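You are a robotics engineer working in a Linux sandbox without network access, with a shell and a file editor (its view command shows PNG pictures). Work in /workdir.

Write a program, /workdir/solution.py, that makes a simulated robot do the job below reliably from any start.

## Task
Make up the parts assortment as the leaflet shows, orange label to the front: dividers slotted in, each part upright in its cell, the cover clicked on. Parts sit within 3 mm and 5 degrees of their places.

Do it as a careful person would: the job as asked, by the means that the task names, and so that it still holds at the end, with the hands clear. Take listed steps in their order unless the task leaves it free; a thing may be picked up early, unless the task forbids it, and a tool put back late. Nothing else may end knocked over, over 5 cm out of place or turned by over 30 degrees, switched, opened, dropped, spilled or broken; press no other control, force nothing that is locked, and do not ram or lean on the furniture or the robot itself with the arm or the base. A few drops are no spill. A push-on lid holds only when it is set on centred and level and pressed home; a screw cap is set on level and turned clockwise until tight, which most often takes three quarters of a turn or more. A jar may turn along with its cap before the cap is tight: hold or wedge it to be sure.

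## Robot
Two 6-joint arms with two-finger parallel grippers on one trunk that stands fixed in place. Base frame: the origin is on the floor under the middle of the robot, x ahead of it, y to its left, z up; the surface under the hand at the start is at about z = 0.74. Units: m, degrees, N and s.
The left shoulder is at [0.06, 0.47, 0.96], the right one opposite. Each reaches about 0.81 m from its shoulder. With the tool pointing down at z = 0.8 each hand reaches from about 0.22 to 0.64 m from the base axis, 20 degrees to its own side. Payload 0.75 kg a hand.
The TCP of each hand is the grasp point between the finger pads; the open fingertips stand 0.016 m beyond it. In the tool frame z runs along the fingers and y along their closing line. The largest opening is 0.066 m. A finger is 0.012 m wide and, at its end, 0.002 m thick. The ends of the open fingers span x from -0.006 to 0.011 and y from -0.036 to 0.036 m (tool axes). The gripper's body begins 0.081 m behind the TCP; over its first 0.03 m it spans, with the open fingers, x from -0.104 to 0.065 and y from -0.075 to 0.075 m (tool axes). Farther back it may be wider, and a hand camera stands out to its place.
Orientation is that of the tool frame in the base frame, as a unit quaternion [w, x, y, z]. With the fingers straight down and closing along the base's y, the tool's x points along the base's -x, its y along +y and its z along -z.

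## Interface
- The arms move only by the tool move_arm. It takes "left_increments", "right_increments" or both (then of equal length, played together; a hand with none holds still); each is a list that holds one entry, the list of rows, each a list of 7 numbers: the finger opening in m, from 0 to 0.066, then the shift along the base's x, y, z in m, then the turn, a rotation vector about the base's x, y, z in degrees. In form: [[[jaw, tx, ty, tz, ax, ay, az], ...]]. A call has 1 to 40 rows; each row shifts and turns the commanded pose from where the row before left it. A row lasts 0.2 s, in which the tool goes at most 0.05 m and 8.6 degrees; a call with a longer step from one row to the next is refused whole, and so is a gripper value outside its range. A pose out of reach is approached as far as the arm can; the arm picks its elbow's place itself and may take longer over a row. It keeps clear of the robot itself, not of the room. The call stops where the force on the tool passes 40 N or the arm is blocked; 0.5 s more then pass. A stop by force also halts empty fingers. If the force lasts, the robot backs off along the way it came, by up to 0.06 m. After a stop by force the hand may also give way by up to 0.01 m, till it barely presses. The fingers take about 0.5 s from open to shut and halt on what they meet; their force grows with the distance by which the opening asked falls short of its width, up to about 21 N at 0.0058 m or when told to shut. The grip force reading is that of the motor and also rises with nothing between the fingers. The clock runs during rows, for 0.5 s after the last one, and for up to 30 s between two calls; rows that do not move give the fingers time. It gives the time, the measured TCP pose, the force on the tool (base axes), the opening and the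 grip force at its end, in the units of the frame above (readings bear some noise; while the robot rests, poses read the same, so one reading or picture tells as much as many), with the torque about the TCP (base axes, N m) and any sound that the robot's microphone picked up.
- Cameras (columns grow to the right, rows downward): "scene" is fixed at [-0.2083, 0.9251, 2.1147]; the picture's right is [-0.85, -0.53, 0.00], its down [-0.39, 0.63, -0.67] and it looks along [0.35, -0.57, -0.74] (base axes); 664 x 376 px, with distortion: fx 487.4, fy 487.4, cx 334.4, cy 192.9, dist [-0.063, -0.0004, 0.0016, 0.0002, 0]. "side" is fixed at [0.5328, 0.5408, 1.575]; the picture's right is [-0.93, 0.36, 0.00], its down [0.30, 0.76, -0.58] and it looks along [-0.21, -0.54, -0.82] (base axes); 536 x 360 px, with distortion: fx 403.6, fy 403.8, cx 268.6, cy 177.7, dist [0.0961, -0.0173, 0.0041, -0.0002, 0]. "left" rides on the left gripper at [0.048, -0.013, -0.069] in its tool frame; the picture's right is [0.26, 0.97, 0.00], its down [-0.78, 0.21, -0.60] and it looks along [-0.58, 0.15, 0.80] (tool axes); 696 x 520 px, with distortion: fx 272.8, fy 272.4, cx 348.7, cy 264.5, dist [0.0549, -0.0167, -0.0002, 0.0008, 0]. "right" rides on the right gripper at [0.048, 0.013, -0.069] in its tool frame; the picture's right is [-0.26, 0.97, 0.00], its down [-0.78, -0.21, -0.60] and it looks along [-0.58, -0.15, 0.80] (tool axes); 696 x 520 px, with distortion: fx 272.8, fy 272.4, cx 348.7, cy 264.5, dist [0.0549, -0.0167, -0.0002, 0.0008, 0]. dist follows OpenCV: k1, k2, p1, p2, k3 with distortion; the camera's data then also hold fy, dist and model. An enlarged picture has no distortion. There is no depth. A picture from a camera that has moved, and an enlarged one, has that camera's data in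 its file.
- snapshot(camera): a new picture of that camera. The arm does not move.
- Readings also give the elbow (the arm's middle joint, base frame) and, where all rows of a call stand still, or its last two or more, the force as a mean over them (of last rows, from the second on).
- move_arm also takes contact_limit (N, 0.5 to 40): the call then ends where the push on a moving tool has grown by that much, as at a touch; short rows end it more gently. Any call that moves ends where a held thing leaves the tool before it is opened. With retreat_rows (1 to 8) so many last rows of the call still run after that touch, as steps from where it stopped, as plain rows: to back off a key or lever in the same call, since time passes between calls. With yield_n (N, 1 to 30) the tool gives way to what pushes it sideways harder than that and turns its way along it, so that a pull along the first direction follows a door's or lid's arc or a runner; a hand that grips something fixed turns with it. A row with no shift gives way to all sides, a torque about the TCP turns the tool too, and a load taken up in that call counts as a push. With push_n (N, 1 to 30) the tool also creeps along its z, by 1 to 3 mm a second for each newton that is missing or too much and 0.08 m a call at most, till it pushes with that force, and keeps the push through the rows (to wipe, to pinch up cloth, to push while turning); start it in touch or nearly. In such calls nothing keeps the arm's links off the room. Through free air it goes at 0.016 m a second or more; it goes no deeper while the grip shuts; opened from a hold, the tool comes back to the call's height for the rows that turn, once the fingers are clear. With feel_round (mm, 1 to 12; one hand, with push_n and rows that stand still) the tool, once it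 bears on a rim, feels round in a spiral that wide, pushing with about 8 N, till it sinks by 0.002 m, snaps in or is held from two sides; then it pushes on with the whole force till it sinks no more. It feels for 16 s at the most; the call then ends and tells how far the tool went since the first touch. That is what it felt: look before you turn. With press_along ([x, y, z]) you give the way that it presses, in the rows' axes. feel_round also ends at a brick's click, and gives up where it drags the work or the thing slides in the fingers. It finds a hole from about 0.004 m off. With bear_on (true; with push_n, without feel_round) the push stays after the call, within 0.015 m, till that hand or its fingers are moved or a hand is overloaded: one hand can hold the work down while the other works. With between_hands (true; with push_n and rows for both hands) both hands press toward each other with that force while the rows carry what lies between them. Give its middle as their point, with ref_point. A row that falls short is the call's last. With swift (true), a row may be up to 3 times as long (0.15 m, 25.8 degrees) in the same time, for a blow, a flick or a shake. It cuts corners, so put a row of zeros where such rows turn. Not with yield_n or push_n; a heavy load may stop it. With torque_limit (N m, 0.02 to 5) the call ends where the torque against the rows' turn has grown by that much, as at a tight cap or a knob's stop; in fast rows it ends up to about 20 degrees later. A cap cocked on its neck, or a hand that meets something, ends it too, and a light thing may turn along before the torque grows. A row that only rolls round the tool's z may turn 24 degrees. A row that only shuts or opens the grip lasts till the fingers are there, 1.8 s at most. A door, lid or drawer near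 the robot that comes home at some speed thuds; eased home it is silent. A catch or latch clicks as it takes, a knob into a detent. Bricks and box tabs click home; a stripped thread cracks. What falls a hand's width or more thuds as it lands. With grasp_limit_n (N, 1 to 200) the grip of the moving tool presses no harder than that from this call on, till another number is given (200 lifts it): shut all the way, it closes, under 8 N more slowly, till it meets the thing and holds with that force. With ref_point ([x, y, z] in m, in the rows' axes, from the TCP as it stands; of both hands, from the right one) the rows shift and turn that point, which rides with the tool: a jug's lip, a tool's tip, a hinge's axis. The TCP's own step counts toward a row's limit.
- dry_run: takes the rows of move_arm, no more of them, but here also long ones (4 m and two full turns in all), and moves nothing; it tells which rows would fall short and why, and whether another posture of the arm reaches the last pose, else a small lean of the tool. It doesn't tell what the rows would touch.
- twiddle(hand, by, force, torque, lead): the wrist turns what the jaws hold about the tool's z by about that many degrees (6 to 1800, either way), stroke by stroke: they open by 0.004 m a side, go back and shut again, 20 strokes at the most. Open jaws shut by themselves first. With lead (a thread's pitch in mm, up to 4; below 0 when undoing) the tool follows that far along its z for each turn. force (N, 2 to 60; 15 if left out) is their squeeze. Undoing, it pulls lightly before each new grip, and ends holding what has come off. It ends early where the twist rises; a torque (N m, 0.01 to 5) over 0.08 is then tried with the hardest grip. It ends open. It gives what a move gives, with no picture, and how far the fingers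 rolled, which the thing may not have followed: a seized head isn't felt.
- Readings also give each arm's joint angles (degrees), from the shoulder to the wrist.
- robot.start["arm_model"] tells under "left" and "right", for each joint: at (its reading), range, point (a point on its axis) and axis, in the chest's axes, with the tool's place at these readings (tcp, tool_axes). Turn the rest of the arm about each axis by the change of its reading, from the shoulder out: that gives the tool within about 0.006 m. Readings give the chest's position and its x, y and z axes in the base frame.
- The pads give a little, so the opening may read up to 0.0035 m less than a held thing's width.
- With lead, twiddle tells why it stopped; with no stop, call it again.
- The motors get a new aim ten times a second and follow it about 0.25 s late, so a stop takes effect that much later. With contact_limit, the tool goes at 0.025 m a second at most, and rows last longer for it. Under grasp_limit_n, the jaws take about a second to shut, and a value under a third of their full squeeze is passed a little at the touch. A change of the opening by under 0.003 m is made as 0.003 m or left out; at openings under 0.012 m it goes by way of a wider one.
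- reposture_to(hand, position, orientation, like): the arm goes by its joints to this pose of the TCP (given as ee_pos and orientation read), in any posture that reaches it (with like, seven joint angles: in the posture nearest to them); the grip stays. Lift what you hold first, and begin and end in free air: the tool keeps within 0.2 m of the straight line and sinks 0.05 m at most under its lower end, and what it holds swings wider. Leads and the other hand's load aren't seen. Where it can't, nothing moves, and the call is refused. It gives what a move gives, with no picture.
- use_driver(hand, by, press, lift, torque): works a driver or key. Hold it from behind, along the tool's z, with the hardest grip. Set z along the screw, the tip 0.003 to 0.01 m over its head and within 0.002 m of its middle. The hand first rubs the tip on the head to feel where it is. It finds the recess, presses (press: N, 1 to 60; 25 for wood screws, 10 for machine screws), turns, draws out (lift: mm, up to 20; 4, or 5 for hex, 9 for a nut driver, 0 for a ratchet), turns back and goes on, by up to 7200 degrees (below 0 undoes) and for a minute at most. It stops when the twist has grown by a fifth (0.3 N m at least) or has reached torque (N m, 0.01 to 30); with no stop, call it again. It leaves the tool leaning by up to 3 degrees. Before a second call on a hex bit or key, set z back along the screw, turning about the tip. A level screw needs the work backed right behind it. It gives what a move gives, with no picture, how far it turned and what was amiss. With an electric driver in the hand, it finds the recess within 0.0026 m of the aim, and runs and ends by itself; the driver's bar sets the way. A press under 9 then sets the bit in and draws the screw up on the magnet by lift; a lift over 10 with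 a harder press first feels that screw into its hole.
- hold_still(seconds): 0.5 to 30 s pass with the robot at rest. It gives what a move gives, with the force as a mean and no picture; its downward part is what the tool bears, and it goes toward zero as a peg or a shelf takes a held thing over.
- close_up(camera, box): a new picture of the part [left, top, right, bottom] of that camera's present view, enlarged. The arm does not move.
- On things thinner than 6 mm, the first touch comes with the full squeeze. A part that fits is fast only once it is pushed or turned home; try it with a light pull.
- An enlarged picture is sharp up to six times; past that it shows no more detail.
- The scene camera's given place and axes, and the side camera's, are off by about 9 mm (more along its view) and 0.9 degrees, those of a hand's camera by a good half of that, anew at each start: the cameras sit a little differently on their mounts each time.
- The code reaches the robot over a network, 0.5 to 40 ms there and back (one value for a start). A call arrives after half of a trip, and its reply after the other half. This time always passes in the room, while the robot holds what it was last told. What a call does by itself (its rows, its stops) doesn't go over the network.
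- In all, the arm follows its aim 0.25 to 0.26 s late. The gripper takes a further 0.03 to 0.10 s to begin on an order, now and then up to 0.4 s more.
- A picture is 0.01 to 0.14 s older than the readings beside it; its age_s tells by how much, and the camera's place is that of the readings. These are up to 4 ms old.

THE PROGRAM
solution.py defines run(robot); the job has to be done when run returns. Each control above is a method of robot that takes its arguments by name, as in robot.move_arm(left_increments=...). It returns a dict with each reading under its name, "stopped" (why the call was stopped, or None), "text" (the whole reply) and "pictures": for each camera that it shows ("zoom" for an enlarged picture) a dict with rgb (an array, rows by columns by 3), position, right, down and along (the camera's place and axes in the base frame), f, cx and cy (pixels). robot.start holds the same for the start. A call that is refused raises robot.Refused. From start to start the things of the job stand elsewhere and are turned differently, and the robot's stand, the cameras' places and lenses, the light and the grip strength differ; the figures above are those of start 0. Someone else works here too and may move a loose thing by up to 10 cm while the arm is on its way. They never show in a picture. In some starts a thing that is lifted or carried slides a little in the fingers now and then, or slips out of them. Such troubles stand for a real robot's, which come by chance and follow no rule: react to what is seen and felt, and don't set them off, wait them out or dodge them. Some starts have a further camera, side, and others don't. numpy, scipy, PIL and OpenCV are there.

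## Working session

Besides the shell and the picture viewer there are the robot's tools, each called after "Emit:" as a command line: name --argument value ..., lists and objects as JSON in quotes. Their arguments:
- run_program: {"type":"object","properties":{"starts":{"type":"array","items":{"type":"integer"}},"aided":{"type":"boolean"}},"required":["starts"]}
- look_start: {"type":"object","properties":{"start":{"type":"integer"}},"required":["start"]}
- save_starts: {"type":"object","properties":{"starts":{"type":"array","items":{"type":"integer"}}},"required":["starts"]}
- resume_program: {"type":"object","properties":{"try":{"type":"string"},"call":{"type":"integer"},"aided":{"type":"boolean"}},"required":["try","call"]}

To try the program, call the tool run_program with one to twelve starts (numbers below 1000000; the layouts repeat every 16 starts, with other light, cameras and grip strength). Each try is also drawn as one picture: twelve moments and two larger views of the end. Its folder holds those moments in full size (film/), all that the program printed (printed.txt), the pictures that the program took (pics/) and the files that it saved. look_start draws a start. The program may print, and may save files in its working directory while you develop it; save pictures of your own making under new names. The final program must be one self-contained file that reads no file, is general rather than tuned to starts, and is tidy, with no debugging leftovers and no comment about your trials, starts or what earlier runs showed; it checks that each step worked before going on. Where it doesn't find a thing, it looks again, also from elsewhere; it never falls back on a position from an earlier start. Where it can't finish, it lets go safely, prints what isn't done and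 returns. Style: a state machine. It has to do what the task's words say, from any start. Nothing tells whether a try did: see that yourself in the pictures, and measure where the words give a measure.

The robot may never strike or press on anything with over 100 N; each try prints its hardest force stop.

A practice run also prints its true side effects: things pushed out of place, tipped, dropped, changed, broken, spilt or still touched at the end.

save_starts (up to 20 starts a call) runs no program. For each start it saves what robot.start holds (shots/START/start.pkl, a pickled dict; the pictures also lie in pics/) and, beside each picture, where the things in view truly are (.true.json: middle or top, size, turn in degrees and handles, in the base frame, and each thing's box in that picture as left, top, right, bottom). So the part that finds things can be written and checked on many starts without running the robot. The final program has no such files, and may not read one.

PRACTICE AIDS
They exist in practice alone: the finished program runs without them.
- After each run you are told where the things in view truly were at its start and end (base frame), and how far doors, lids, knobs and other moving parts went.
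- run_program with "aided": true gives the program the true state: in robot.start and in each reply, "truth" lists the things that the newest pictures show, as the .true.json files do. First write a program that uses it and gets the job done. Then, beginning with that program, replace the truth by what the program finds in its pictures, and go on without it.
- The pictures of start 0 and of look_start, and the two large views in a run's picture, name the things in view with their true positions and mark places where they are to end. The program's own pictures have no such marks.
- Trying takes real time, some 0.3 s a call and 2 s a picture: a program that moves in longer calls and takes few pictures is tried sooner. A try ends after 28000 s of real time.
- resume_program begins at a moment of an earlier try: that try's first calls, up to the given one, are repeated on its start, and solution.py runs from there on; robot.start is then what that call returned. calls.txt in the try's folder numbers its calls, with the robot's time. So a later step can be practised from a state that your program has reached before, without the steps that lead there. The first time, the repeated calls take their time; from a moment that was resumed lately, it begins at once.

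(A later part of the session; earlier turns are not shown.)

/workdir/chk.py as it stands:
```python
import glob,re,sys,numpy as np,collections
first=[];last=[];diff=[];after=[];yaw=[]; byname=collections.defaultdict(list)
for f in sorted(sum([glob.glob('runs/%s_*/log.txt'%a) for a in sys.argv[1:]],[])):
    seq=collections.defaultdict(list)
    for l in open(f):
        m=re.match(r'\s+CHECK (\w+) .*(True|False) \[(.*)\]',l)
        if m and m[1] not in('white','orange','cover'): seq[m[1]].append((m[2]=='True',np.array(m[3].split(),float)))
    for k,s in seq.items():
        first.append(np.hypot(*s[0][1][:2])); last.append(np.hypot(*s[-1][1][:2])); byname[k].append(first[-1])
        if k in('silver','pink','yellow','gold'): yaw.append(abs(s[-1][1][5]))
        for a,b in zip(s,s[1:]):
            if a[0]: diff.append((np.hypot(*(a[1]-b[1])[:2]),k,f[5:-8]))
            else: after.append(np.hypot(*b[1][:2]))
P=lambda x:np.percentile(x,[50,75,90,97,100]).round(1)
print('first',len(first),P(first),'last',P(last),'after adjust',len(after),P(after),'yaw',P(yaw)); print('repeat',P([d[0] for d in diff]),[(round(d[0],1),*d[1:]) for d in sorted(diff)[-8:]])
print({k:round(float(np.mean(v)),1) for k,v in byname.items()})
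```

Emit:
run_program --starts '[55,73,74,75,76,77,78,79,80,81,82,83]'

```text
start 55: the program ran to its end; ended at 878 s after 613 calls; force stops 0; side effects: none; picture: runs/042_start55/film.png
truly, at the start (base frame, m): grey assortment case middle [0.545, 0.048, 0.752], turned -90.0 degrees; long white divider middle [0.391, -0.223, 0.754], turned -86.0 degrees; long white divider middle [0.424, -0.221, 0.754], turned -86.0 degrees; short orange divider middle [0.456, -0.219, 0.754], turned -86.0 degrees; short orange divider middle [0.489, -0.217, 0.754], turned -86.0 degrees; silver capacitor middle [0.745, 0.364, 0.763], turned -167.0 degrees; red wire spool middle [0.533, 0.354, 0.758], turned 142.0 degrees; yellow transformer middle [0.568, 0.195, 0.759], turned 143.0 degrees; green pilot lamp middle [0.505, 0.287, 0.761], turned 154.0 degrees; copper choke middle [0.393, -0.084, 0.758], turned -32.0 degrees; pink capacitor middle [0.348, 0.077, 0.761], turned -39.0 degrees; gold heat sink middle [0.399, 0.364, 0.757], turned 89.0 degrees; cream rheostat middle [0.386, 0.236, 0.763], turned 43.0 degrees; fluted black knob middle [0.648, 0.393, 0.757], turned -162.0 degrees; clear cover middle [0.64, -0.248, 0.775], turned -156.0 degrees; divider stand middle [0.44, -0.22, 0.745], turned -86.0 degrees
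truly, at the end (base frame, m): grey assortment case middle [0.394, 0.006, 0.752], turned -91.0 degrees; long white divider middle [0.419, 0.006, 0.754], turned -91.0 degrees; long white divider middle [0.368, 0.007, 0.754], turned -91.0 degrees; short orange divider middle [0.393, -0.021, 0.754], turned 179.0 degrees; short orange divider middle [0.394, 0.034, 0.754], turned 179.0 degrees; silver capacitor middle [0.444, 0.062, 0.767], turned 89.0 degrees; red wire spool middle [0.443, 0.005, 0.762], turned 93.0 degrees; yellow transformer middle [0.442, -0.049, 0.763], turned 89.0 degrees; green pilot lamp middle [0.393, 0.062, 0.765], turned -176.0 degrees; copper choke middle [0.393, 0.006, 0.762], turned -59.0 degrees; pink capacitor middle [0.393, -0.047, 0.765], turned 89.0 degrees; gold heat sink middle [0.342, 0.063, 0.761], turned 89.0 degrees; cream rheostat middle [0.341, 0.007, 0.767], turned 37.0 degrees; fluted black knob middle [0.341, -0.047, 0.761], turned -152.0 degrees; clear cover middle [0.394, 0.006, 0.788], turned -91.0 degrees; divider stand middle [0.434, -0.222, 0.745], turned -87.0 degrees
The assortment is made up.

start 73: the program ran to its end; ended at 806 s after 560 calls; force stops 0; side effects: none; picture: runs/042_start73/film.png
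truly, at the start (base frame, m): grey assortment case middle [0.536, -0.085, 0.752], turned 104.0 degrees; long white divider middle [0.323, -0.349, 0.754], turned -63.0 degrees; long white divider middle [0.353, -0.334, 0.754], turned -63.0 degrees; short orange divider middle [0.382, -0.319, 0.754], turned -63.0 degrees; short orange divider middle [0.412, -0.304, 0.754], turned -63.0 degrees; silver capacitor middle [0.398, 0.136, 0.763], turned -128.0 degrees; red wire spool middle [0.331, 0.163, 0.758], turned -117.0 degrees; yellow transformer middle [0.541, 0.393, 0.759], turned 138.0 degrees; green pilot lamp middle [0.59, 0.236, 0.761], turned -65.0 degrees; copper choke middle [0.594, 0.168, 0.758], turned 55.0 degrees; pink capacitor middle [0.54, 0.07, 0.761], turned 9.0 degrees; gold heat sink middle [0.305, 0.093, 0.757], turned 100.0 degrees; cream rheostat middle [0.468, 0.347, 0.763], turned -23.0 degrees; fluted black knob middle [0.423, 0.226, 0.757], turned 36.0 degrees; clear cover middle [0.562, -0.33, 0.775], turned -89.0 degrees; divider stand middle [0.368, -0.326, 0.745], turned -63.0 degrees
truly, at the end (base frame, m): grey assortment case middle [0.339, 0.007, 0.752], turned -89.0 degrees; long white divider middle [0.364, 0.007, 0.754], turned -89.0 degrees; long white divider middle [0.313, 0.006, 0.754], turned 91.0 degrees; short orange divider middle [0.339, -0.021, 0.754], turned -179.0 degrees; short orange divider middle [0.338, 0.035, 0.754], turned -179.0 degrees; silver capacitor middle [0.389, 0.064, 0.767], turned -89.0 degrees; red wire spool middle [0.39, 0.008, 0.762], turned -116.0 degrees; yellow transformer middle [0.39, -0.047, 0.763], turned 92.0 degrees; green pilot lamp middle [0.338, 0.062, 0.765], turned -68.0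 degrees; copper choke middle [0.339, 0.007, 0.762], turned -48.0 degrees; pink capacitor middle [0.34, -0.048, 0.765], turned -90.0 degrees; gold heat sink middle [0.285, 0.061, 0.761], turned -89.0 degrees; cream rheostat middle [0.286, 0.006, 0.767], turned -54.0 degrees; fluted black knob middle [0.288, -0.049, 0.761], turned 22.0 degrees; clear cover middle [0.339, 0.007, 0.788], turned -89.0 degrees; divider stand middle [0.369, -0.326, 0.745], turned -62.0 degrees
The assortment is made up.

start 74: the program ran to its end; ended at 778 s after 557 calls; force stops 0; side effects: none; picture: runs/042_start74/film.png
truly, at the start (base frame, m): grey assortment case middle [0.45, -0.103, 0.752], turned -86.0 degrees; long white divider middle [0.321, -0.348, 0.754], turned -73.0 degrees; long white divider middle [0.352, -0.339, 0.754], turned -73.0 degrees; short orange divider middle [0.384, -0.329, 0.754], turned -73.0 degrees; short orange divider middle [0.415, -0.319, 0.754], turned -73.0 degrees; silver capacitor middle [0.486, 0.128, 0.763], turned -64.0 degrees; red wire spool middle [0.311, 0.24, 0.758], turned 133.0 degrees; yellow transformer middle [0.567, 0.036, 0.759], turned -22.0 degrees; green pilot lamp middle [0.444, 0.037, 0.761], turned -52.0 degrees; copper choke middle [0.392, 0.374, 0.758], turned 10.0 degrees; pink capacitor middle [0.418, 0.157, 0.761], turned -98.0 degrees; gold heat sink middle [0.316, 0.02, 0.757], turned -146.0 degrees; cream rheostat middle [0.491, 0.237, 0.763], turned 61.0 degrees; fluted black knob middle [0.621, 0.246, 0.757], turned 24.0 degrees; clear cover middle [0.539, -0.312, 0.775], turned -89.0 degrees; divider stand middle [0.368, -0.334, 0.745], turned -73.0 degrees
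truly, at the end (base frame, m): grey assortment case middle [0.339, -0.006, 0.752], turned -91.0 degrees; long white divider middle [0.364, -0.006, 0.754], turned -91.0 degrees; long white divider middle [0.313, -0.006, 0.754], turned -91.0 degrees; short orange divider middle [0.338, -0.033, 0.754], turned 179.0 degrees; short orange divider middle [0.339, 0.022, 0.754], turned 179.0 degrees; silver capacitor middle [0.391, 0.047, 0.767], turned -91.0 degrees; red wire spool middle [0.39, -0.006, 0.762], turned 86.0 degrees; yellow transformer middle [0.387, -0.061, 0.763], turned -91.0 degrees; green pilot lamp middle [0.34, 0.049, 0.765], turned -53.0 degrees; copper choke middle [0.338, -0.004, 0.762], turned -6.0 degrees; pink capacitor middle [0.338, -0.061, 0.765], turned -91.0 degrees; gold heat sink middle [0.288, 0.05, 0.761], turned -91.0 degrees; cream rheostat middle [0.287, -0.005, 0.767], turned 45.0 degrees; fluted black knob middle [0.287, -0.06, 0.761], turned 23.0 degrees; clear cover middle [0.339, -0.006, 0.788], turned -91.0 degrees; divider stand middle [0.365, -0.335, 0.745], turned -73.0 degrees
The assortment is made up.

start 75: the program ran to its end; ended at 939 s after 634 calls; force stops 0; side effects: none; picture: runs/042_start75/film.png
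truly, at the start (base frame, m): grey assortment case middle [0.475, 0.03, 0.752], turned -90.0 degrees; long white divider middle [0.333, -0.237, 0.754], turned -61.0 degrees; long white divider middle [0.362, -0.221, 0.754], turned -61.0 degrees; short orange divider middle [0.391, -0.206, 0.754], turned -61.0 degrees; short orange divider middle [0.42, -0.19, 0.754], turned -61.0 degrees; silver capacitor middle [0.341, 0.21, 0.763], turned -71.0 degrees; red wire spool middle [0.44, 0.316, 0.758], turned -60.0 degrees; yellow transformer middle [0.384, 0.488, 0.759], turned -16.0 degrees; green pilot lamp middle [0.614, 0.305, 0.761], turned -47.0 degrees; copper choke middle [0.479, 0.197, 0.758], turned -99.0 degrees; pink capacitor middle [0.326, 0.004, 0.761], turned 74.0 degrees; gold heat sink middle [0.455, 0.4, 0.757], turned 19.0 degrees; cream rheostat middle [0.616, 0.141, 0.763], turned 43.0 degrees; fluted black knob middle [0.612, -0.013, 0.757], turned 83.0 degrees; clear cover middle [0.588, -0.25, 0.775], turned -75.0 degrees; divider stand middle [0.376, -0.214, 0.745], turned -61.0 degrees
truly, at the end (base frame, m): grey assortment case middle [0.339, -0.004, 0.752], turned -89.0 degrees; long white divider middle [0.364, -0.004, 0.754], turned -89.0 degrees; long white divider middle [0.313, -0.005, 0.754], turned -89.0 degrees; short orange divider middle [0.34, -0.032, 0.754], turned -179.0 degrees; short orange divider middle [0.338, 0.023, 0.754], turned -179.0 degrees; silver capacitor middle [0.389, 0.051, 0.767], turned -88.0 degrees; red wire spool middle [0.391, -0.003, 0.762], turned -57.0 degrees; yellow transformer middle [0.39, -0.057, 0.763], turned 91.0 degrees; green pilot lamp middle [0.337, 0.05, 0.765], turned -76.0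 degrees; copper choke middle [0.338, -0.005, 0.762], turned -112.0 degrees; pink capacitor middle [0.34, -0.059, 0.765], turned 91.0 degrees; gold heat sink middle [0.286, 0.049, 0.761], turned 91.0 degrees; cream rheostat middle [0.287, -0.006, 0.767], turned -59.0 degrees; fluted black knob middle [0.288, -0.061, 0.761], turned 148.0 degrees; clear cover middle [0.339, -0.004, 0.788], turned -89.0 degrees; divider stand middle [0.369, -0.218, 0.745], turned -62.0 degrees
The assortment is made up.

start 76: the program ran to its end; ended at 819 s after 572 calls; force stops 0; side effects: none; picture: runs/042_start76/film.png
truly, at the start (base frame, m): grey assortment case middle [0.5, -0.097, 0.752], turned -169.0 degrees; long white divider middle [0.297, -0.305, 0.754], turned -102.0 degrees; long white divider middle [0.329, -0.312, 0.754], turned -102.0 degrees; short orange divider middle [0.362, -0.319, 0.754], turned -102.0 degrees; short orange divider middle [0.394, -0.326, 0.754], turned -102.0 degrees; silver capacitor middle [0.433, 0.092, 0.763], turned -116.0 degrees; red wire spool middle [0.55, 0.05, 0.758], turned -56.0 degrees; yellow transformer middle [0.337, 0.018, 0.759], turned -128.0 degrees; green pilot lamp middle [0.425, 0.159, 0.761], turned 154.0 degrees; copper choke middle [0.301, 0.329, 0.758], turned -123.0 degrees; pink capacitor middle [0.505, 0.152, 0.761], turned -124.0 degrees; gold heat sink middle [0.612, 0.221, 0.757], turned -96.0 degrees; cream rheostat middle [0.656, 0.325, 0.763], turned 134.0 degrees; fluted black knob middle [0.431, 0.283, 0.757], turned 55.0 degrees; clear cover middle [0.576, -0.308, 0.775], turned -88.0 degrees; divider stand middle [0.345, -0.316, 0.745], turned -102.0 degrees
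truly, at the end (base frame, m): grey assortment case middle [0.34, -0.034, 0.752], turned -91.0 degrees; long white divider middle [0.365, -0.035, 0.754], turned -91.0 degrees; long white divider middle [0.315, -0.034, 0.754], turned -91.0 degrees; short orange divider middle [0.34, -0.062, 0.754], turned 179.0 degrees; short orange divider middle [0.341, -0.007, 0.754], turned 179.0 degrees; silver capacitor middle [0.392, 0.019, 0.767], turned -91.0 degrees; red wire spool middle [0.392, -0.035, 0.762], turned -57.0 degrees; yellow transformer middle [0.39, -0.089, 0.763], turned 90.0 degrees; green pilot lamp middle [0.341, 0.02, 0.765], turned 165.0 degrees; copper choke middle [0.34, -0.034, 0.762], turned 131.0 degrees; pink capacitor middle [0.341, -0.089, 0.765], turned -91.0 degrees; gold heat sink middle [0.29, 0.023, 0.761], turned -91.0 degrees; cream rheostat middle [0.289, -0.034, 0.767], turned 15.0 degrees; fluted black knob middle [0.288, -0.088, 0.761], turned -19.0 degrees; clear cover middle [0.34, -0.034, 0.788], turned -91.0 degrees; divider stand middle [0.339, -0.315, 0.745], turned -102.0 degrees
The assortment is made up.

start 77: the program ran to its end; ended at 859 s after 616 calls; force stops 0; side effects: none; picture: runs/042_start77/film.png
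truly, at the start (base frame, m): grey assortment case middle [0.43, -0.055, 0.752], turned -136.0 degrees; long white divider middle [0.309, -0.276, 0.754], turned -102.0 degrees; long white divider middle [0.341, -0.283, 0.754], turned -102.0 degrees; short orange divider middle [0.373, -0.289, 0.754], turned -102.0 degrees; short orange divider middle [0.406, -0.296, 0.754], turned -102.0 degrees; silver capacitor middle [0.401, 0.336, 0.763], turned 60.0 degrees; red wire spool middle [0.533, 0.118, 0.758], turned 69.0 degrees; yellow transformer middle [0.614, 0.0, 0.759], turned -157.0 degrees; green pilot lamp middle [0.403, 0.201, 0.761], turned 46.0 degrees; copper choke middle [0.351, 0.265, 0.758], turned -80.0 degrees; pink capacitor middle [0.543, 0.219, 0.761], turned 164.0 degrees; gold heat sink middle [0.421, 0.108, 0.757], turned 122.0 degrees; cream rheostat middle [0.503, 0.294, 0.763], turned -52.0 degrees; fluted black knob middle [0.612, 0.125, 0.757], turned 161.0 degrees; clear cover middle [0.543, -0.35, 0.775], turned -1.0 degrees; divider stand middle [0.357, -0.286, 0.745], turned -102.0 degrees
truly, at the end (base frame, m): grey assortment case middle [0.339, -0.029, 0.752], turned -92.0 degrees; long white divider middle [0.365, -0.03, 0.754], turned -92.0 degrees; long white divider middle [0.314, -0.028, 0.754], turned -92.0 degrees; short orange divider middle [0.338, -0.056, 0.754], turned 178.0 degrees; short orange divider middle [0.34, -0.001, 0.754], turned 178.0 degrees; silver capacitor middle [0.39, 0.024, 0.767], turned 89.0 degrees; red wire spool middle [0.389, -0.031, 0.762], turned 67.0 degrees; yellow transformer middle [0.388, -0.086, 0.763], turned -91.0 degrees; green pilot lamp middle [0.341, 0.026, 0.765], turned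 31.0 degrees; copper choke middle [0.338, -0.03, 0.762], turned -20.0 degrees; pink capacitor middle [0.337, -0.085, 0.765], turned 87.0 degrees; gold heat sink middle [0.289, 0.027, 0.761], turned 88.0 degrees; cream rheostat middle [0.288, -0.028, 0.767], turned -78.0 degrees; fluted black knob middle [0.286, -0.081, 0.761], turned -172.0 degrees; clear cover middle [0.339, -0.029, 0.788], turned 88.0 degrees; divider stand middle [0.361, -0.287, 0.745], turned -102.0 degrees
The assortment is made up.

start 78: the program ran to its end; ended at 813 s after 558 calls; force stops 0; side effects: none; picture: runs/042_start78/film.png
truly, at the start (base frame, m): grey assortment case middle [0.471, 0.081, 0.752], turned 180.0 degrees; long white divider middle [0.324, -0.195, 0.754], turned -95.0 degrees; long white divider middle [0.357, -0.198, 0.754], turned -95.0 degrees; short orange divider middle [0.389, -0.201, 0.754], turned -95.0 degrees; short orange divider middle [0.422, -0.204, 0.754], turned -95.0 degrees; silver capacitor middle [0.639, 0.194, 0.763], turned -82.0 degrees; red wire spool middle [0.298, 0.261, 0.758], turned 15.0 degrees; yellow transformer middle [0.524, -0.069, 0.759], turned 20.0 degrees; green pilot lamp middle [0.62, -0.072, 0.761], turned 111.0 degrees; copper choke middle [0.392, -0.078, 0.758], turned 140.0 degrees; pink capacitor middle [0.52, 0.413, 0.761], turned -106.0 degrees; gold heat sink middle [0.404, 0.3, 0.757], turned -28.0 degrees; cream rheostat middle [0.674, 0.318, 0.763], turned 168.0 degrees; fluted black knob middle [0.536, 0.225, 0.757], turned 25.0 degrees; clear cover middle [0.575, -0.218, 0.775], turned -88.0 degrees; divider stand middle [0.373, -0.199, 0.745], turned -95.0 degrees
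truly, at the end (base frame, m): grey assortment case middle [0.342, -0.001, 0.752], turned -90.0 degrees; long white divider middle [0.367, -0.001, 0.754], turned -90.0 degrees; long white divider middle [0.317, -0.001, 0.754], turned -90.0 degrees; short orange divider middle [0.342, -0.028, 0.754], turned 180.0 degrees; short orange divider middle [0.342, 0.027, 0.754], turned 180.0 degrees; silver capacitor middle [0.393, 0.054, 0.767], turned -90.0 degrees; red wire spool middle [0.392, -0.001, 0.762], turned 17.0 degrees; yellow transformer middle [0.392, -0.056, 0.763], turned 90.0 degrees; green pilot lamp middle [0.341, 0.054, 0.765], turned 112.0 degrees; copper choke middle [0.341, 0.0, 0.762], turned -145.0 degrees; pink capacitor middle [0.341, -0.055, 0.765], turned -91.0 degrees; gold heat sink middle [0.29, 0.055, 0.761], turned -91.0 degrees; cream rheostat middle [0.29, 0.001, 0.767], turned 29.0 degrees; fluted black knob middle [0.29, -0.054, 0.761], turned 12.0 degrees; clear cover middle [0.342, -0.001, 0.788], turned -91.0 degrees; divider stand middle [0.369, -0.2, 0.745], turned -96.0 degrees
The assortment is made up.

start 79: the program ran to its end; ended at 883 s after 582 calls; force stops 0; side effects: none; picture: runs/042_start79/film.png
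truly, at the start (base frame, m): grey assortment case middle [0.448, -0.135, 0.752], turned -170.0 degrees; long white divider middle [0.332, -0.419, 0.754], turned -76.0 degrees; long white divider middle [0.364, -0.411, 0.754], turned -76.0 degrees; short orange divider middle [0.396, -0.403, 0.754], turned -76.0 degrees; short orange divider middle [0.428, -0.395, 0.754], turned -76.0 degrees; silver capacitor middle [0.513, 0.249, 0.763], turned -102.0 degrees; red wire spool middle [0.625, 0.268, 0.758], turned 103.0 degrees; yellow transformer middle [0.632, 0.034, 0.759], turned 82.0 degrees; green pilot lamp middle [0.699, 0.172, 0.761], turned -13.0 degrees; copper choke middle [0.634, -0.132, 0.758], turned 102.0 degrees; pink capacitor middle [0.586, 0.096, 0.761], turned -21.0 degrees; gold heat sink middle [0.389, 0.125, 0.757], turned 83.0 degrees; cream rheostat middle [0.528, 0.008, 0.763], turned -113.0 degrees; fluted black knob middle [0.309, 0.034, 0.757], turned 18.0 degrees; clear cover middle [0.581, -0.383, 0.775], turned -81.0 degrees; divider stand middle [0.38, -0.407, 0.745], turned -76.0 degrees
truly, at the end (base frame, m): grey assortment case middle [0.34, -0.012, 0.752], turned -90.0 degrees; long white divider middle [0.365, -0.012, 0.754], turned -90.0 degrees; long white divider middle [0.315, -0.012, 0.754], turned 90.0 degrees; short orange divider middle [0.339, -0.039, 0.754], turned 0.0 degrees; short orange divider middle [0.34, 0.016, 0.754], turned 0.0 degrees; silver capacitor middle [0.391, 0.042, 0.767], turned -90.0 degrees; red wire spool middle [0.391, -0.011, 0.762], turned 79.0 degrees; yellow transformer middle [0.389, -0.068, 0.763], turned 89.0 degrees; green pilot lamp middle [0.339, 0.043, 0.765], turned 33.0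 degrees; copper choke middle [0.34, -0.012, 0.762], turned 38.0 degrees; pink capacitor middle [0.339, -0.068, 0.765], turned -91.0 degrees; gold heat sink middle [0.288, 0.043, 0.761], turned 90.0 degrees; cream rheostat middle [0.289, -0.011, 0.767], turned -111.0 degrees; fluted black knob middle [0.287, -0.066, 0.761], turned 34.0 degrees; clear cover middle [0.34, -0.012, 0.788], turned 90.0 degrees; divider stand middle [0.38, -0.407, 0.745], turned -76.0 degrees
The assortment is made up.

start 80: the program ran to its end; ended at 815 s after 545 calls; force stops 0; side effects: none; picture: runs/042_start80/film.png
truly, at the start (base frame, m): grey assortment case middle [0.47, -0.014, 0.752], turned -99.0 degrees; long white divider middle [0.288, -0.311, 0.754], turned -78.0 degrees; long white divider middle [0.32, -0.305, 0.754], turned -78.0 degrees; short orange divider middle [0.352, -0.298, 0.754], turned -78.0 degrees; short orange divider middle [0.385, -0.291, 0.754], turned -78.0 degrees; silver capacitor middle [0.556, 0.236, 0.763], turned -10.0 degrees; red wire spool middle [0.304, 0.201, 0.758], turned -180.0 degrees; yellow transformer middle [0.317, -0.09, 0.759], turned 137.0 degrees; green pilot lamp middle [0.659, 0.236, 0.761], turned -3.0 degrees; copper choke middle [0.336, -0.175, 0.758], turned -39.0 degrees; pink capacitor middle [0.456, 0.278, 0.761], turned 85.0 degrees; gold heat sink middle [0.387, 0.205, 0.757], turned 107.0 degrees; cream rheostat middle [0.617, -0.088, 0.763], turned -10.0 degrees; fluted black knob middle [0.385, 0.133, 0.757], turned 127.0 degrees; clear cover middle [0.559, -0.349, 0.775], turned -92.0 degrees; divider stand middle [0.336, -0.301, 0.745], turned -78.0 degrees
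truly, at the end (base frame, m): grey assortment case middle [0.34, 0.002, 0.752], turned -91.0 degrees; long white divider middle [0.365, 0.002, 0.754], turned -91.0 degrees; long white divider middle [0.314, 0.003, 0.754], turned -91.0 degrees; short orange divider middle [0.339, -0.025, 0.754], turned 179.0 degrees; short orange divider middle [0.34, 0.03, 0.754], turned 179.0 degrees; silver capacitor middle [0.391, 0.057, 0.767], turned -92.0 degrees; red wire spool middle [0.389, 0.002, 0.762], turned -136.0 degrees; yellow transformer middle [0.389, -0.053, 0.763], turned 89.0 degrees; green pilot lamp middle [0.34, 0.058, 0.765], turned 68.0 degrees; copper choke middle [0.339, 0.002, 0.762], turned -41.0 degrees; pink capacitor middle [0.338, -0.052, 0.765], turned 88.0 degrees; gold heat sink middle [0.288, 0.059, 0.761], turned 89.0 degrees; cream rheostat middle [0.288, 0.004, 0.767], turned 84.0 degrees; fluted black knob middle [0.287, -0.052, 0.761], turned 126.0 degrees; clear cover middle [0.34, 0.002, 0.788], turned -91.0 degrees; divider stand middle [0.33, -0.303, 0.745], turned -79.0 degrees
The assortment is made up.

start 81: the program ran to its end; ended at 852 s after 606 calls; force stops 0; side effects: none; picture: runs/042_start81/film.png
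truly, at the start (base frame, m): grey assortment case middle [0.467, -0.037, 0.752], turned 1.0 degrees; long white divider middle [0.296, -0.283, 0.754], turned -81.0 degrees; long white divider middle [0.328, -0.278, 0.754], turned -81.0 degrees; short orange divider middle [0.361, -0.273, 0.754], turned -81.0 degrees; short orange divider middle [0.393, -0.268, 0.754], turned -81.0 degrees; silver capacitor middle [0.348, 0.256, 0.763], turned 11.0 degrees; red wire spool middle [0.605, 0.111, 0.758], turned -112.0 degrees; yellow transformer middle [0.328, -0.106, 0.759], turned 63.0 degrees; green pilot lamp middle [0.367, 0.378, 0.761], turned -42.0 degrees; copper choke middle [0.629, -0.085, 0.758], turned -45.0 degrees; pink capacitor middle [0.306, -0.007, 0.761], turned 107.0 degrees; gold heat sink middle [0.477, 0.287, 0.757], turned 28.0 degrees; cream rheostat middle [0.561, 0.226, 0.763], turned 34.0 degrees; fluted black knob middle [0.416, 0.09, 0.757], turned 96.0 degrees; clear cover middle [0.557, -0.284, 0.775], turned -95.0 degrees; divider stand middle [0.345, -0.276, 0.745], turned -81.0 degrees
truly, at the end (base frame, m): grey assortment case middle [0.344, -0.003, 0.752], turned -89.0 degrees; long white divider middle [0.369, -0.002, 0.754], turned -89.0 degrees; long white divider middle [0.318, -0.003, 0.754], turned -89.0 degrees; short orange divider middle [0.344, -0.03, 0.754], turned -179.0 degrees; short orange divider middle [0.344, 0.025, 0.754], turned -179.0 degrees; silver capacitor middle [0.394, 0.054, 0.767], turned -88.0 degrees; red wire spool middle [0.395, -0.001, 0.762], turned -105.0 degrees; yellow transformer middle [0.396, -0.055, 0.763], turned 91.0 degrees; green pilot lamp middle [0.343, 0.053, 0.765], turned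 -74.0 degrees; copper choke middle [0.344, -0.001, 0.762], turned -58.0 degrees; pink capacitor middle [0.345, -0.058, 0.765], turned 91.0 degrees; gold heat sink middle [0.29, 0.052, 0.761], turned 91.0 degrees; cream rheostat middle [0.291, -0.002, 0.767], turned -70.0 degrees; fluted black knob middle [0.292, -0.057, 0.761], turned 95.0 degrees; clear cover middle [0.344, -0.003, 0.788], turned -89.0 degrees; divider stand middle [0.341, -0.277, 0.745], turned -82.0 degrees
The assortment is made up.

start 82: the program ran to its end; ended at 842 s after 572 calls; force stops 0; side effects: none; picture: runs/042_start82/film.png
truly, at the start (base frame, m): grey assortment case middle [0.361, -0.029, 0.752], turned 115.0 degrees; long white divider middle [0.269, -0.294, 0.754], turned -95.0 degrees; long white divider middle [0.302, -0.297, 0.754], turned -95.0 degrees; short orange divider middle [0.335, -0.299, 0.754], turned -95.0 degrees; short orange divider middle [0.367, -0.302, 0.754], turned -95.0 degrees; silver capacitor middle [0.48, 0.301, 0.763], turned 156.0 degrees; red wire spool middle [0.572, -0.032, 0.758], turned 74.0 degrees; yellow transformer middle [0.267, 0.154, 0.759], turned -143.0 degrees; green pilot lamp middle [0.625, 0.244, 0.761], turned -10.0 degrees; copper choke middle [0.457, 0.147, 0.758], turned -130.0 degrees; pink capacitor middle [0.503, 0.229, 0.761], turned 27.0 degrees; gold heat sink middle [0.359, 0.156, 0.757], turned -141.0 degrees; cream rheostat middle [0.256, 0.297, 0.763], turned -168.0 degrees; fluted black knob middle [0.642, 0.346, 0.757], turned 173.0 degrees; clear cover middle [0.489, -0.305, 0.775], turned -85.0 degrees; divider stand middle [0.318, -0.298, 0.745], turned -95.0 degrees
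truly, at the end (base frame, m): grey assortment case middle [0.341, -0.006, 0.752], turned -90.0 degrees; long white divider middle [0.366, -0.006, 0.754], turned -90.0 degrees; long white divider middle [0.316, -0.007, 0.754], turned -90.0 degrees; short orange divider middle [0.341, -0.034, 0.754], turned -180.0 degrees; short orange divider middle [0.341, 0.021, 0.754], turned -179.0 degrees; silver capacitor middle [0.391, 0.049, 0.767], turned 90.0 degrees; red wire spool middle [0.39, -0.006, 0.762], turned 164.0 degrees; yellow transformer middle [0.392, -0.061, 0.763], turned -90.0 degrees; green pilot lamp middle [0.34, 0.049, 0.765], turned -31.0 degrees; copper choke middle [0.342, -0.007, 0.762], turned -143.0 degrees; pink capacitor middle [0.342, -0.062, 0.765], turned 90.0 degrees; gold heat sink middle [0.288, 0.049, 0.761], turned -90.0 degrees; cream rheostat middle [0.288, -0.007, 0.767], turned -45.0 degrees; fluted black knob middle [0.289, -0.062, 0.761], turned 172.0 degrees; clear cover middle [0.341, -0.006, 0.788], turned -90.0 degrees; divider stand middle [0.314, -0.297, 0.745], turned -96.0 degrees
The assortment is made up.

start 83: the program ran to its end; ended at 787 s after 533 calls; force stops 0; side effects: none; picture: runs/042_start83/film.png
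truly, at the start (base frame, m): grey assortment case middle [0.421, -0.034, 0.752], turned -95.0 degrees; long white divider middle [0.29, -0.276, 0.754], turned -76.0 degrees; long white divider middle [0.322, -0.268, 0.754], turned -76.0 degrees; short orange divider middle [0.354, -0.26, 0.754], turned -76.0 degrees; short orange divider middle [0.386, -0.252, 0.754], turned -76.0 degrees; silver capacitor middle [0.381, 0.392, 0.763], turned 3.0 degrees; red wire spool middle [0.578, -0.032, 0.758], turned -172.0 degrees; yellow transformer middle [0.488, 0.132, 0.759], turned 91.0 degrees; green pilot lamp middle [0.328, 0.25, 0.761], turned 145.0 degrees; copper choke middle [0.513, 0.205, 0.758], turned 143.0 degrees; pink capacitor middle [0.596, 0.298, 0.761], turned 21.0 degrees; gold heat sink middle [0.243, 0.169, 0.757], turned -65.0 degrees; cream rheostat middle [0.349, 0.131, 0.763], turned -31.0 degrees; fluted black knob middle [0.588, 0.101, 0.757], turned -110.0 degrees; clear cover middle [0.531, -0.252, 0.775], turned -96.0 degrees; divider stand middle [0.338, -0.264, 0.745], turned -76.0 degrees
truly, at the end (base frame, m): grey assortment case middle [0.344, 0.001, 0.752], turned -91.0 degrees; long white divider middle [0.37, 0.001, 0.754], turned -91.0 degrees; long white divider middle [0.319, 0.001, 0.754], turned -91.0 degrees; short orange divider middle [0.344, -0.026, 0.754], turned 179.0 degrees; short orange divider middle [0.345, 0.029, 0.754], turned 179.0 degrees; silver capacitor middle [0.396, 0.056, 0.767], turned -91.0 degrees; red wire spool middle [0.395, 0.0, 0.762], turned 128.0 degrees; yellow transformer middle [0.393, -0.056, 0.763], turned 89.0 degrees; green pilot lamp middle [0.345, 0.056, 0.765], turned 53.0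 degrees; copper choke middle [0.344, 0.002, 0.762], turned 144.0 degrees; pink capacitor middle [0.344, -0.055, 0.765], turned 88.0 degrees; gold heat sink middle [0.293, 0.056, 0.761], turned 89.0 degrees; cream rheostat middle [0.293, 0.002, 0.767], turned -109.0 degrees; fluted black knob middle [0.291, -0.053, 0.761], turned -81.0 degrees; clear cover middle [0.344, 0.001, 0.788], turned -91.0 degrees; divider stand middle [0.334, -0.265, 0.745], turned -77.0 degrees
The assortment is made up.
```

```bash
cd /workdir; cp main.py main_v3.py; wc main.py; python3 chk.py 042 | tail -30; cat build.sh; cat sol_hook.py
```

```text
  2033  13077 108999 main.py
first 108 [1.  1.5 2.  3.1 3.8] last [0.8 1.2 1.5 1.6 1.8] after adjust 33 [1.3 2.  2.8 3.1 3.1] yaw [0.3 0.7 0.9 1.3 1.4]
repeat [0.2 0.6 0.9 1.2 1.4] [(np.float64(1.0), 'yellow', '042_start55'), (np.float64(1.1), 'pink', '042_start73'), (np.float64(1.1), 'yellow', '042_start77'), (np.float64(1.2), 'silver', '042_start74'), (np.float64(1.2), 'cream', '042_start82'), (np.float64(1.3), 'yellow', '042_start76'), (np.float64(1.3), 'cream', '042_start74'), (np.float64(1.4), 'gold', '042_start78')]
{'yellow': 1.6, 'red': 1.9, 'silver': 1.0, 'pink': 0.8, 'copper': 0.8, 'green': 1.0, 'gold': 1.2, 'cream': 0.9, 'black': 1.1}
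#!/bin/sh
cd /workdir; cat src/*.py > main.py
import sys; sys.path.insert(0,'/workdir')
from hook import run
```

```bash
cd /workdir; ls runs/042* | head -40; grep -l -i -E " lost|withdraw" runs/042*/log.txt runs/042*/*/log.txt 2>/dev/null
```

```text
runs/042_start55:
calls.txt
dbg
film
film.png
log.txt
pics
printed.txt
solution.py
state

runs/042_start73:
calls.txt
dbg
film
film.png
log.txt
pics
printed.txt
solution.py
state

runs/042_start74:
calls.txt
dbg
film
film.png
log.txt
pics
printed.txt
solution.py
state

runs/042_start75:
calls.txt
dbg
film
film.png
log.txt
pics
runs/042_start77/log.txt
runs/042_start79/log.txt
```

```bash
cd /workdir; grep -n -i -E " lost|withdraw" runs/042*/log.txt | cut -c1-220; cat hook.py
```

```text
runs/042_start77/log.txt:117: withdraw 147 t253
runs/042_start77/log.txt:467: withdraw 535 t825
runs/042_start79/log.txt:352: lost 434 t681
"""dev wrapper: logging round main.py"""
import sys; sys.path.insert(0,'/workdir')
import os
import main as M, numpy as np, pickle, cv2, time, traceback, functools, re
np.set_printoptions(precision=2,suppress=True,linewidth=200)
_log=open('log.txt','a'); os.makedirs('dbg',exist_ok=True)
S=dict(n=0,truth={},job=None,t0=time.time(),fit=0)
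def L(*a): print(*a,file=_log,flush=True)
K=np.array([1e3,1e3,1e3,57.3,57.3,57.3])
def things(r): t=r.get('truth') or []; return t if isinstance(t,list) else t['things']
class Spy:
    def __init__(s,robot): s._r=robot
    def __getattr__(s,k):
        f=getattr(s._r,k)
        if k in('start','Refused'): return f
        def call(**kw):
            r=f(**kw); S['n']+=1; S['last']=r
            if k in('move_arm',):
                side='left' if 'left_increments' in kw else 'right'; F=np.array(r[side+'_contact_force'])
                snd=[l for l in r['text'].split('\n') if re.search('sound|click|thud|heard|microphone',l)]
                if r['stopped'] or snd or 'out of reach' in r['text']: L('   !!',S['n'],r['stopped'],snd,'OOR' if 'out of reach' in r['text'] else '',F)
            return r
        return call
def ps(T): return '(%.1f %.1f %.1f y%.1f t%.1f)'%(*(T[:3,3]*1e3-(0,0,740)),M.yaw_of(T),M.tilt_of(T))
def overlay(view,shape,T,others):
    o=M.Outline(view,shape,T,list(others),800); im=view.rgb[:,:,::-1].copy()
    if len(o.points):
        pl,st=o.candidates(4); ok=(st*np.exp(-.5*(pl/1.5)**2)).max(1)
        for p,k in zip(o.pixels,ok): cv2.circle(im,(int(round(p[0]*16)),int(round(p[1]*16))),14,((0,255,0) if k>0.5 else (0,0,255)),-1,cv2.LINE_AA,4)
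    return im
def save(job):
    import zlib
    os.makedirs('state',exist_ok=True); robots=[h.robot for h in job.hands]; cal=job.calibration; own=vars(job).pop('find_case',None)
    job.calibration=None
    for h in job.hands: h.robot=None
    try: open('state/%03d.z'%S['n'],'wb').write(zlib.compress(pickle.dumps(job),1))
    finally:
        job.calibration=cal
        for h,r in zip(job.hands,robots): h.robot=r
def restore(robot,path=None):
    import zlib
    def when(p):
        d,n=os.path.dirname(os.path.dirname(p)),int(os.path.basename(p)[:3])
        return [float(l.split()[1]) for l in open(d+'/calls.txt') if l.split()[0]==str(n)][0]
    path=path or min(['/workdir/runs/%s/state/%03d.z'%(l.split()[0],int(l.split()[1])) for l in open('/workdir/RESUME')],key=lambda p:abs(when(p)-robot.start['time_s']))
    job=pickle.loads(zlib.decompress(open(path,'rb').read())); S['n']=int(os.path.basename(path)[:3]); S['job']=job
    for h in job.hands: h.robot=robot; vars(h).setdefault('span',0.04)
    fresh=M.Bench(job.hands)
    for old,new in zip(job.bench.things,fresh.things):
        for k,v in vars(new).items():
            if k=='upset' and (k not in vars(old) or not old.found): old.upset=not old.found
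            elif k not in vars(old) or k in('grips','widths','costs','all_round','shape','opaque','solids'): setattr(old,k,v)
    for old,new in((job.bench,fresh),(job.eyes,M.Eyes(job.bench))):
        for k,v in vars(new).items(): vars(old).setdefault(k,v)
    vars(job).setdefault('oriented',True); vars(job).setdefault('dismissed',[]); job.find_case=job.choose
    return job
def install(verbose=True):
    rx0=M.Hand.relax
    def relax(self):
        T=self.tool; r=rx0(self); L('   relax',S['n'],'moved',(M.twist_between(T,self.tool)*K)[:3]); return r
    M.Hand.relax=relax
    fit0=M.Eyes.fit
    def fit(self,view,thing,guess,doubt,*a,**k):
        f=fit0(self,view,thing,guess,doubt,*a,**k); S['fit']+=1; who=sys._getframe(1).f_code.co_name.replace('fit_round','load')
        if who in('<genexpr>','confirm') and not f.good or who=='lying_fit': return f
        L('   fit',S['n'],who,thing.name,'e%.2f c%.2f v%.2f n%d'%(f.score,f.colour,f.visible,f.points),'OK' if f.good else 'BAD',ps(f.T),'d',M.twist_between(guess,f.T)*K)
        name='dbg/%03d_%s'%(S['n'],thing.name.split()[0]); S['lastfit']=f
        cv2.imwrite(name+'.jpg',np.hstack([overlay(v,f.shape,f.T,f.others) for v in f.views]))
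        if not f.good or os.path.exists('/workdir/SAVEALL'):
            pickle.dump(dict(rgb=view.rgb,f=view.focal[0],fy=view.focal[1],cx=view.centre[0],cy=view.centre[1],position=view.camera[:3,3],right=view.camera[:3,0],down=view.camera[:3,1],along=view.camera[:3,2],tool=view.fingers[1],width=2*(np.abs(view.fingers[0].points[:,1]).min()-0.0002),guess=guess,doubt=doubt,T=f.T,name=thing.name,who=who,world=[(t.name,t.T,t.found,t.base and t.base.name) for t in self.bench.things]),open(name+'.pkl','wb'))
        return f
    M.Eyes.fit=fit
    lf0=M.Eyes.lying_fit
    def lying_fit(self,view,thing,point):
        t=time.time(); f=lf0(self,view,thing,point); L('   LYING',S['n'],thing.name,point*1e3,'e%.2f c%.2f v%.2f'%(f.score,f.colour,f.visible),ps(f.T),'%.0fs'%(time.time()-t))
        cv2.imwrite('dbg/%03d_lying.jpg'%S['n'],overlay(view,f.shape,f.T,f.others)); return f
    M.Eyes.lying_fit=lying_fit
    st0=M.Hand.settle
    def settle(self,goal,good,*a,**k):
        ms=[]
        def g(m): ms.append(m); return good(m)
        r=st0(self,goal,g,*a,**k); L('   settle',S['n'],r,' '.join('[%.1f %.1f %.1f|%.1f]'%tuple((m*K)[[0,1,2,5]]) for m in ms)); return r
    M.Hand.settle=settle
    tr0=M.Hand.trim
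    def trim(self,goal,*a,**k):
        S['trim']=(goal,[]); r=tr0(self,goal,*a,**k); L('   trim',S['n'],r,' '.join('[%.1f %.1f %.1f]'%tuple((m*K)[:3]) for m in S.pop('trim')[1]+[M.twist_between(self.tool@self.hold,goal)])); return r
    M.Hand.trim=trim
    ln0=M.Hand.line
    def line(self,*goals,**k):
        if 'trim' in S: S['trim'][1].append(M.twist_between(self.tool@self.hold,S['trim'][0]))
        r=ln0(self,*goals,**k)
        if k.get('free') is False or r: L('   line',S['n'],r,'miss',M.twist_between(self.tool,goals[-1])*K,'F',self.read('contact_force'),'w',self.width)
        return r
    M.Hand.line=line
    sj0=M.Hand.set_jaw
    def set_jaw(self,o,*a,**k):
        T=self.tool; r=sj0(self,o,*a,**k); L('   jaw',S['n'],'%.1f -> %.1f'%(o*1e3,self.width*1e3),'moved',(M.twist_between(T,self.tool)*K)[:3]); return r
    M.Hand.set_jaw=set_jaw
    so0=M.Job.stands_over
    def stands_over(self,th):
        r=so0(self,th); L('   over %.1f'%(r*1e3),'miss',M.twist_between(self.plan.goal,th.T)*K); return r
    M.Job.stands_over=stands_over
    def wrapstate(name):
        f=getattr(M.Job,name)
        @functools.wraps(f)
        def g(self,*a,**k):
            p=self.plan; S['job']=self; t=(self.bench.todo+[None])[0]
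            if name=='choose': save(self)
            if name in('pick','drag','adjust'): L(name.upper(),S['n'],'t%d'%(time.time()-S['t0']),p.thing.name,p.hand.side,'pitch %.0f'%(180-M.tilt_of(p.thing.T@p.grip)),'cost %.1f'%p.cost,ps(p.thing.T),'->',ps(p.goal))
            elif name not in('check_fit','check_part','choose'): L(' '+name,S['n'],'t%d'%(time.time()-S['t0']))
            r=f(self,*a,**k)
            if name in('check_fit','check_part'): L('  CHECK',t.name,t.seated,(M.twist_between(self.bench.seat(t,t.T),t.T)*K).round(1))
            if name=='calibrate':
                for h in self.hands: L('  cal',h.side,np.degrees(h.errors[:6]),h.errors[6:9]*1e3,h.errors[9:]*K,[round(float(s['score']),2) for s in self.calibration.sightings if s['hand'] is h])
            if name=='read_label': L('  case',ps(self.case.T),'edge',self.bench.edge)
            return r
        setattr(M.Job,name,g)
    for n in [n for n in vars(M.Job) if not n.startswith('_') and n not in('run','go','travel','other','stands_over','hover','missing','holds','let_go','fail','grasp','approach','take_up','take_aim','push_home','look_near','look_round','plan_case','plan_step','doubt','bring','set_down')]: wrapstate(n)
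CELL={'silver':(-55,51),'red':(0,51),'yellow':(55,51),'green':(-55,0),'copper':(0,0),'pink':(55,0),'gold':(-55,-51),'cream':(0,-51),'fluted':(55,-51),'clear':(0,0)}
def verdict(robot):
    ts={}
    for cam in ('scene','left','right'):
        r=robot.snapshot(camera=cam); tt=things(r)
        if len(tt)>len(ts): ts=tt
    if not ts: return
    c=[t for t in ts if 'case' in t['name']][0]; C=M.standing(*c['centre'][:2],c['yaw']); out=['case %s %s'%(c['centre'],c['yaw'])]; worst=0
    for t in ts:
        k=t['name'].split()[0]; p=M.apply(M.inverse(C),t['centre'])[:2]*1e3
        if k in('grey','divider'): continue
        w=CELL.get(k) or ((0,25.5*np.sign(p[1])) if k=='long' else (27.5*np.sign(p[0]),0)); e=np.linalg.norm(p-w)
        yaw=M.wrap(t['yaw']-c['yaw']-(90 if k=='short' else 0),180) if k in('silver','pink','yellow','gold','clear','long','short') else 0
        z=t['foot_top_z'][0]*1e3-740-(12 if k=='clear' else 4); bad=e>2.9 or abs(yaw)>4 or t['tilt']>3 or abs(z)>1.5; worst+=bad
        out.append('%s%s:%.1f'%('BAD ' if bad else '',k,e)+('/%d/%.0f/t%d'%(yaw,z,t['tilt']) if bad else '')); S.setdefault('err',[]).append((k,*(M.apply(M.inverse(M.standing(0,0,-c['yaw'],0)),np.r_[p-w,0])[:2]).round(1).tolist()))
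    L('VERDICT','FAIL' if worst or len(ts)<16 or abs(M.wrap(c['yaw']+90))>10 else 'PASS',len(ts),*out); L('ERR',S['err'])
def run(robot,entry=None):
    install()
    try: (entry or M.run)(Spy(robot))
    except Exception: L(traceback.format_exc()); print('CRASH')
    L('END',S['n'],'calls',S['fit'],'fits %.0fs real %.0fs cpu'%(time.time()-S['t0'],time.process_time()),S['job'] and S['job'].trouble)
    verdict(robot)
```

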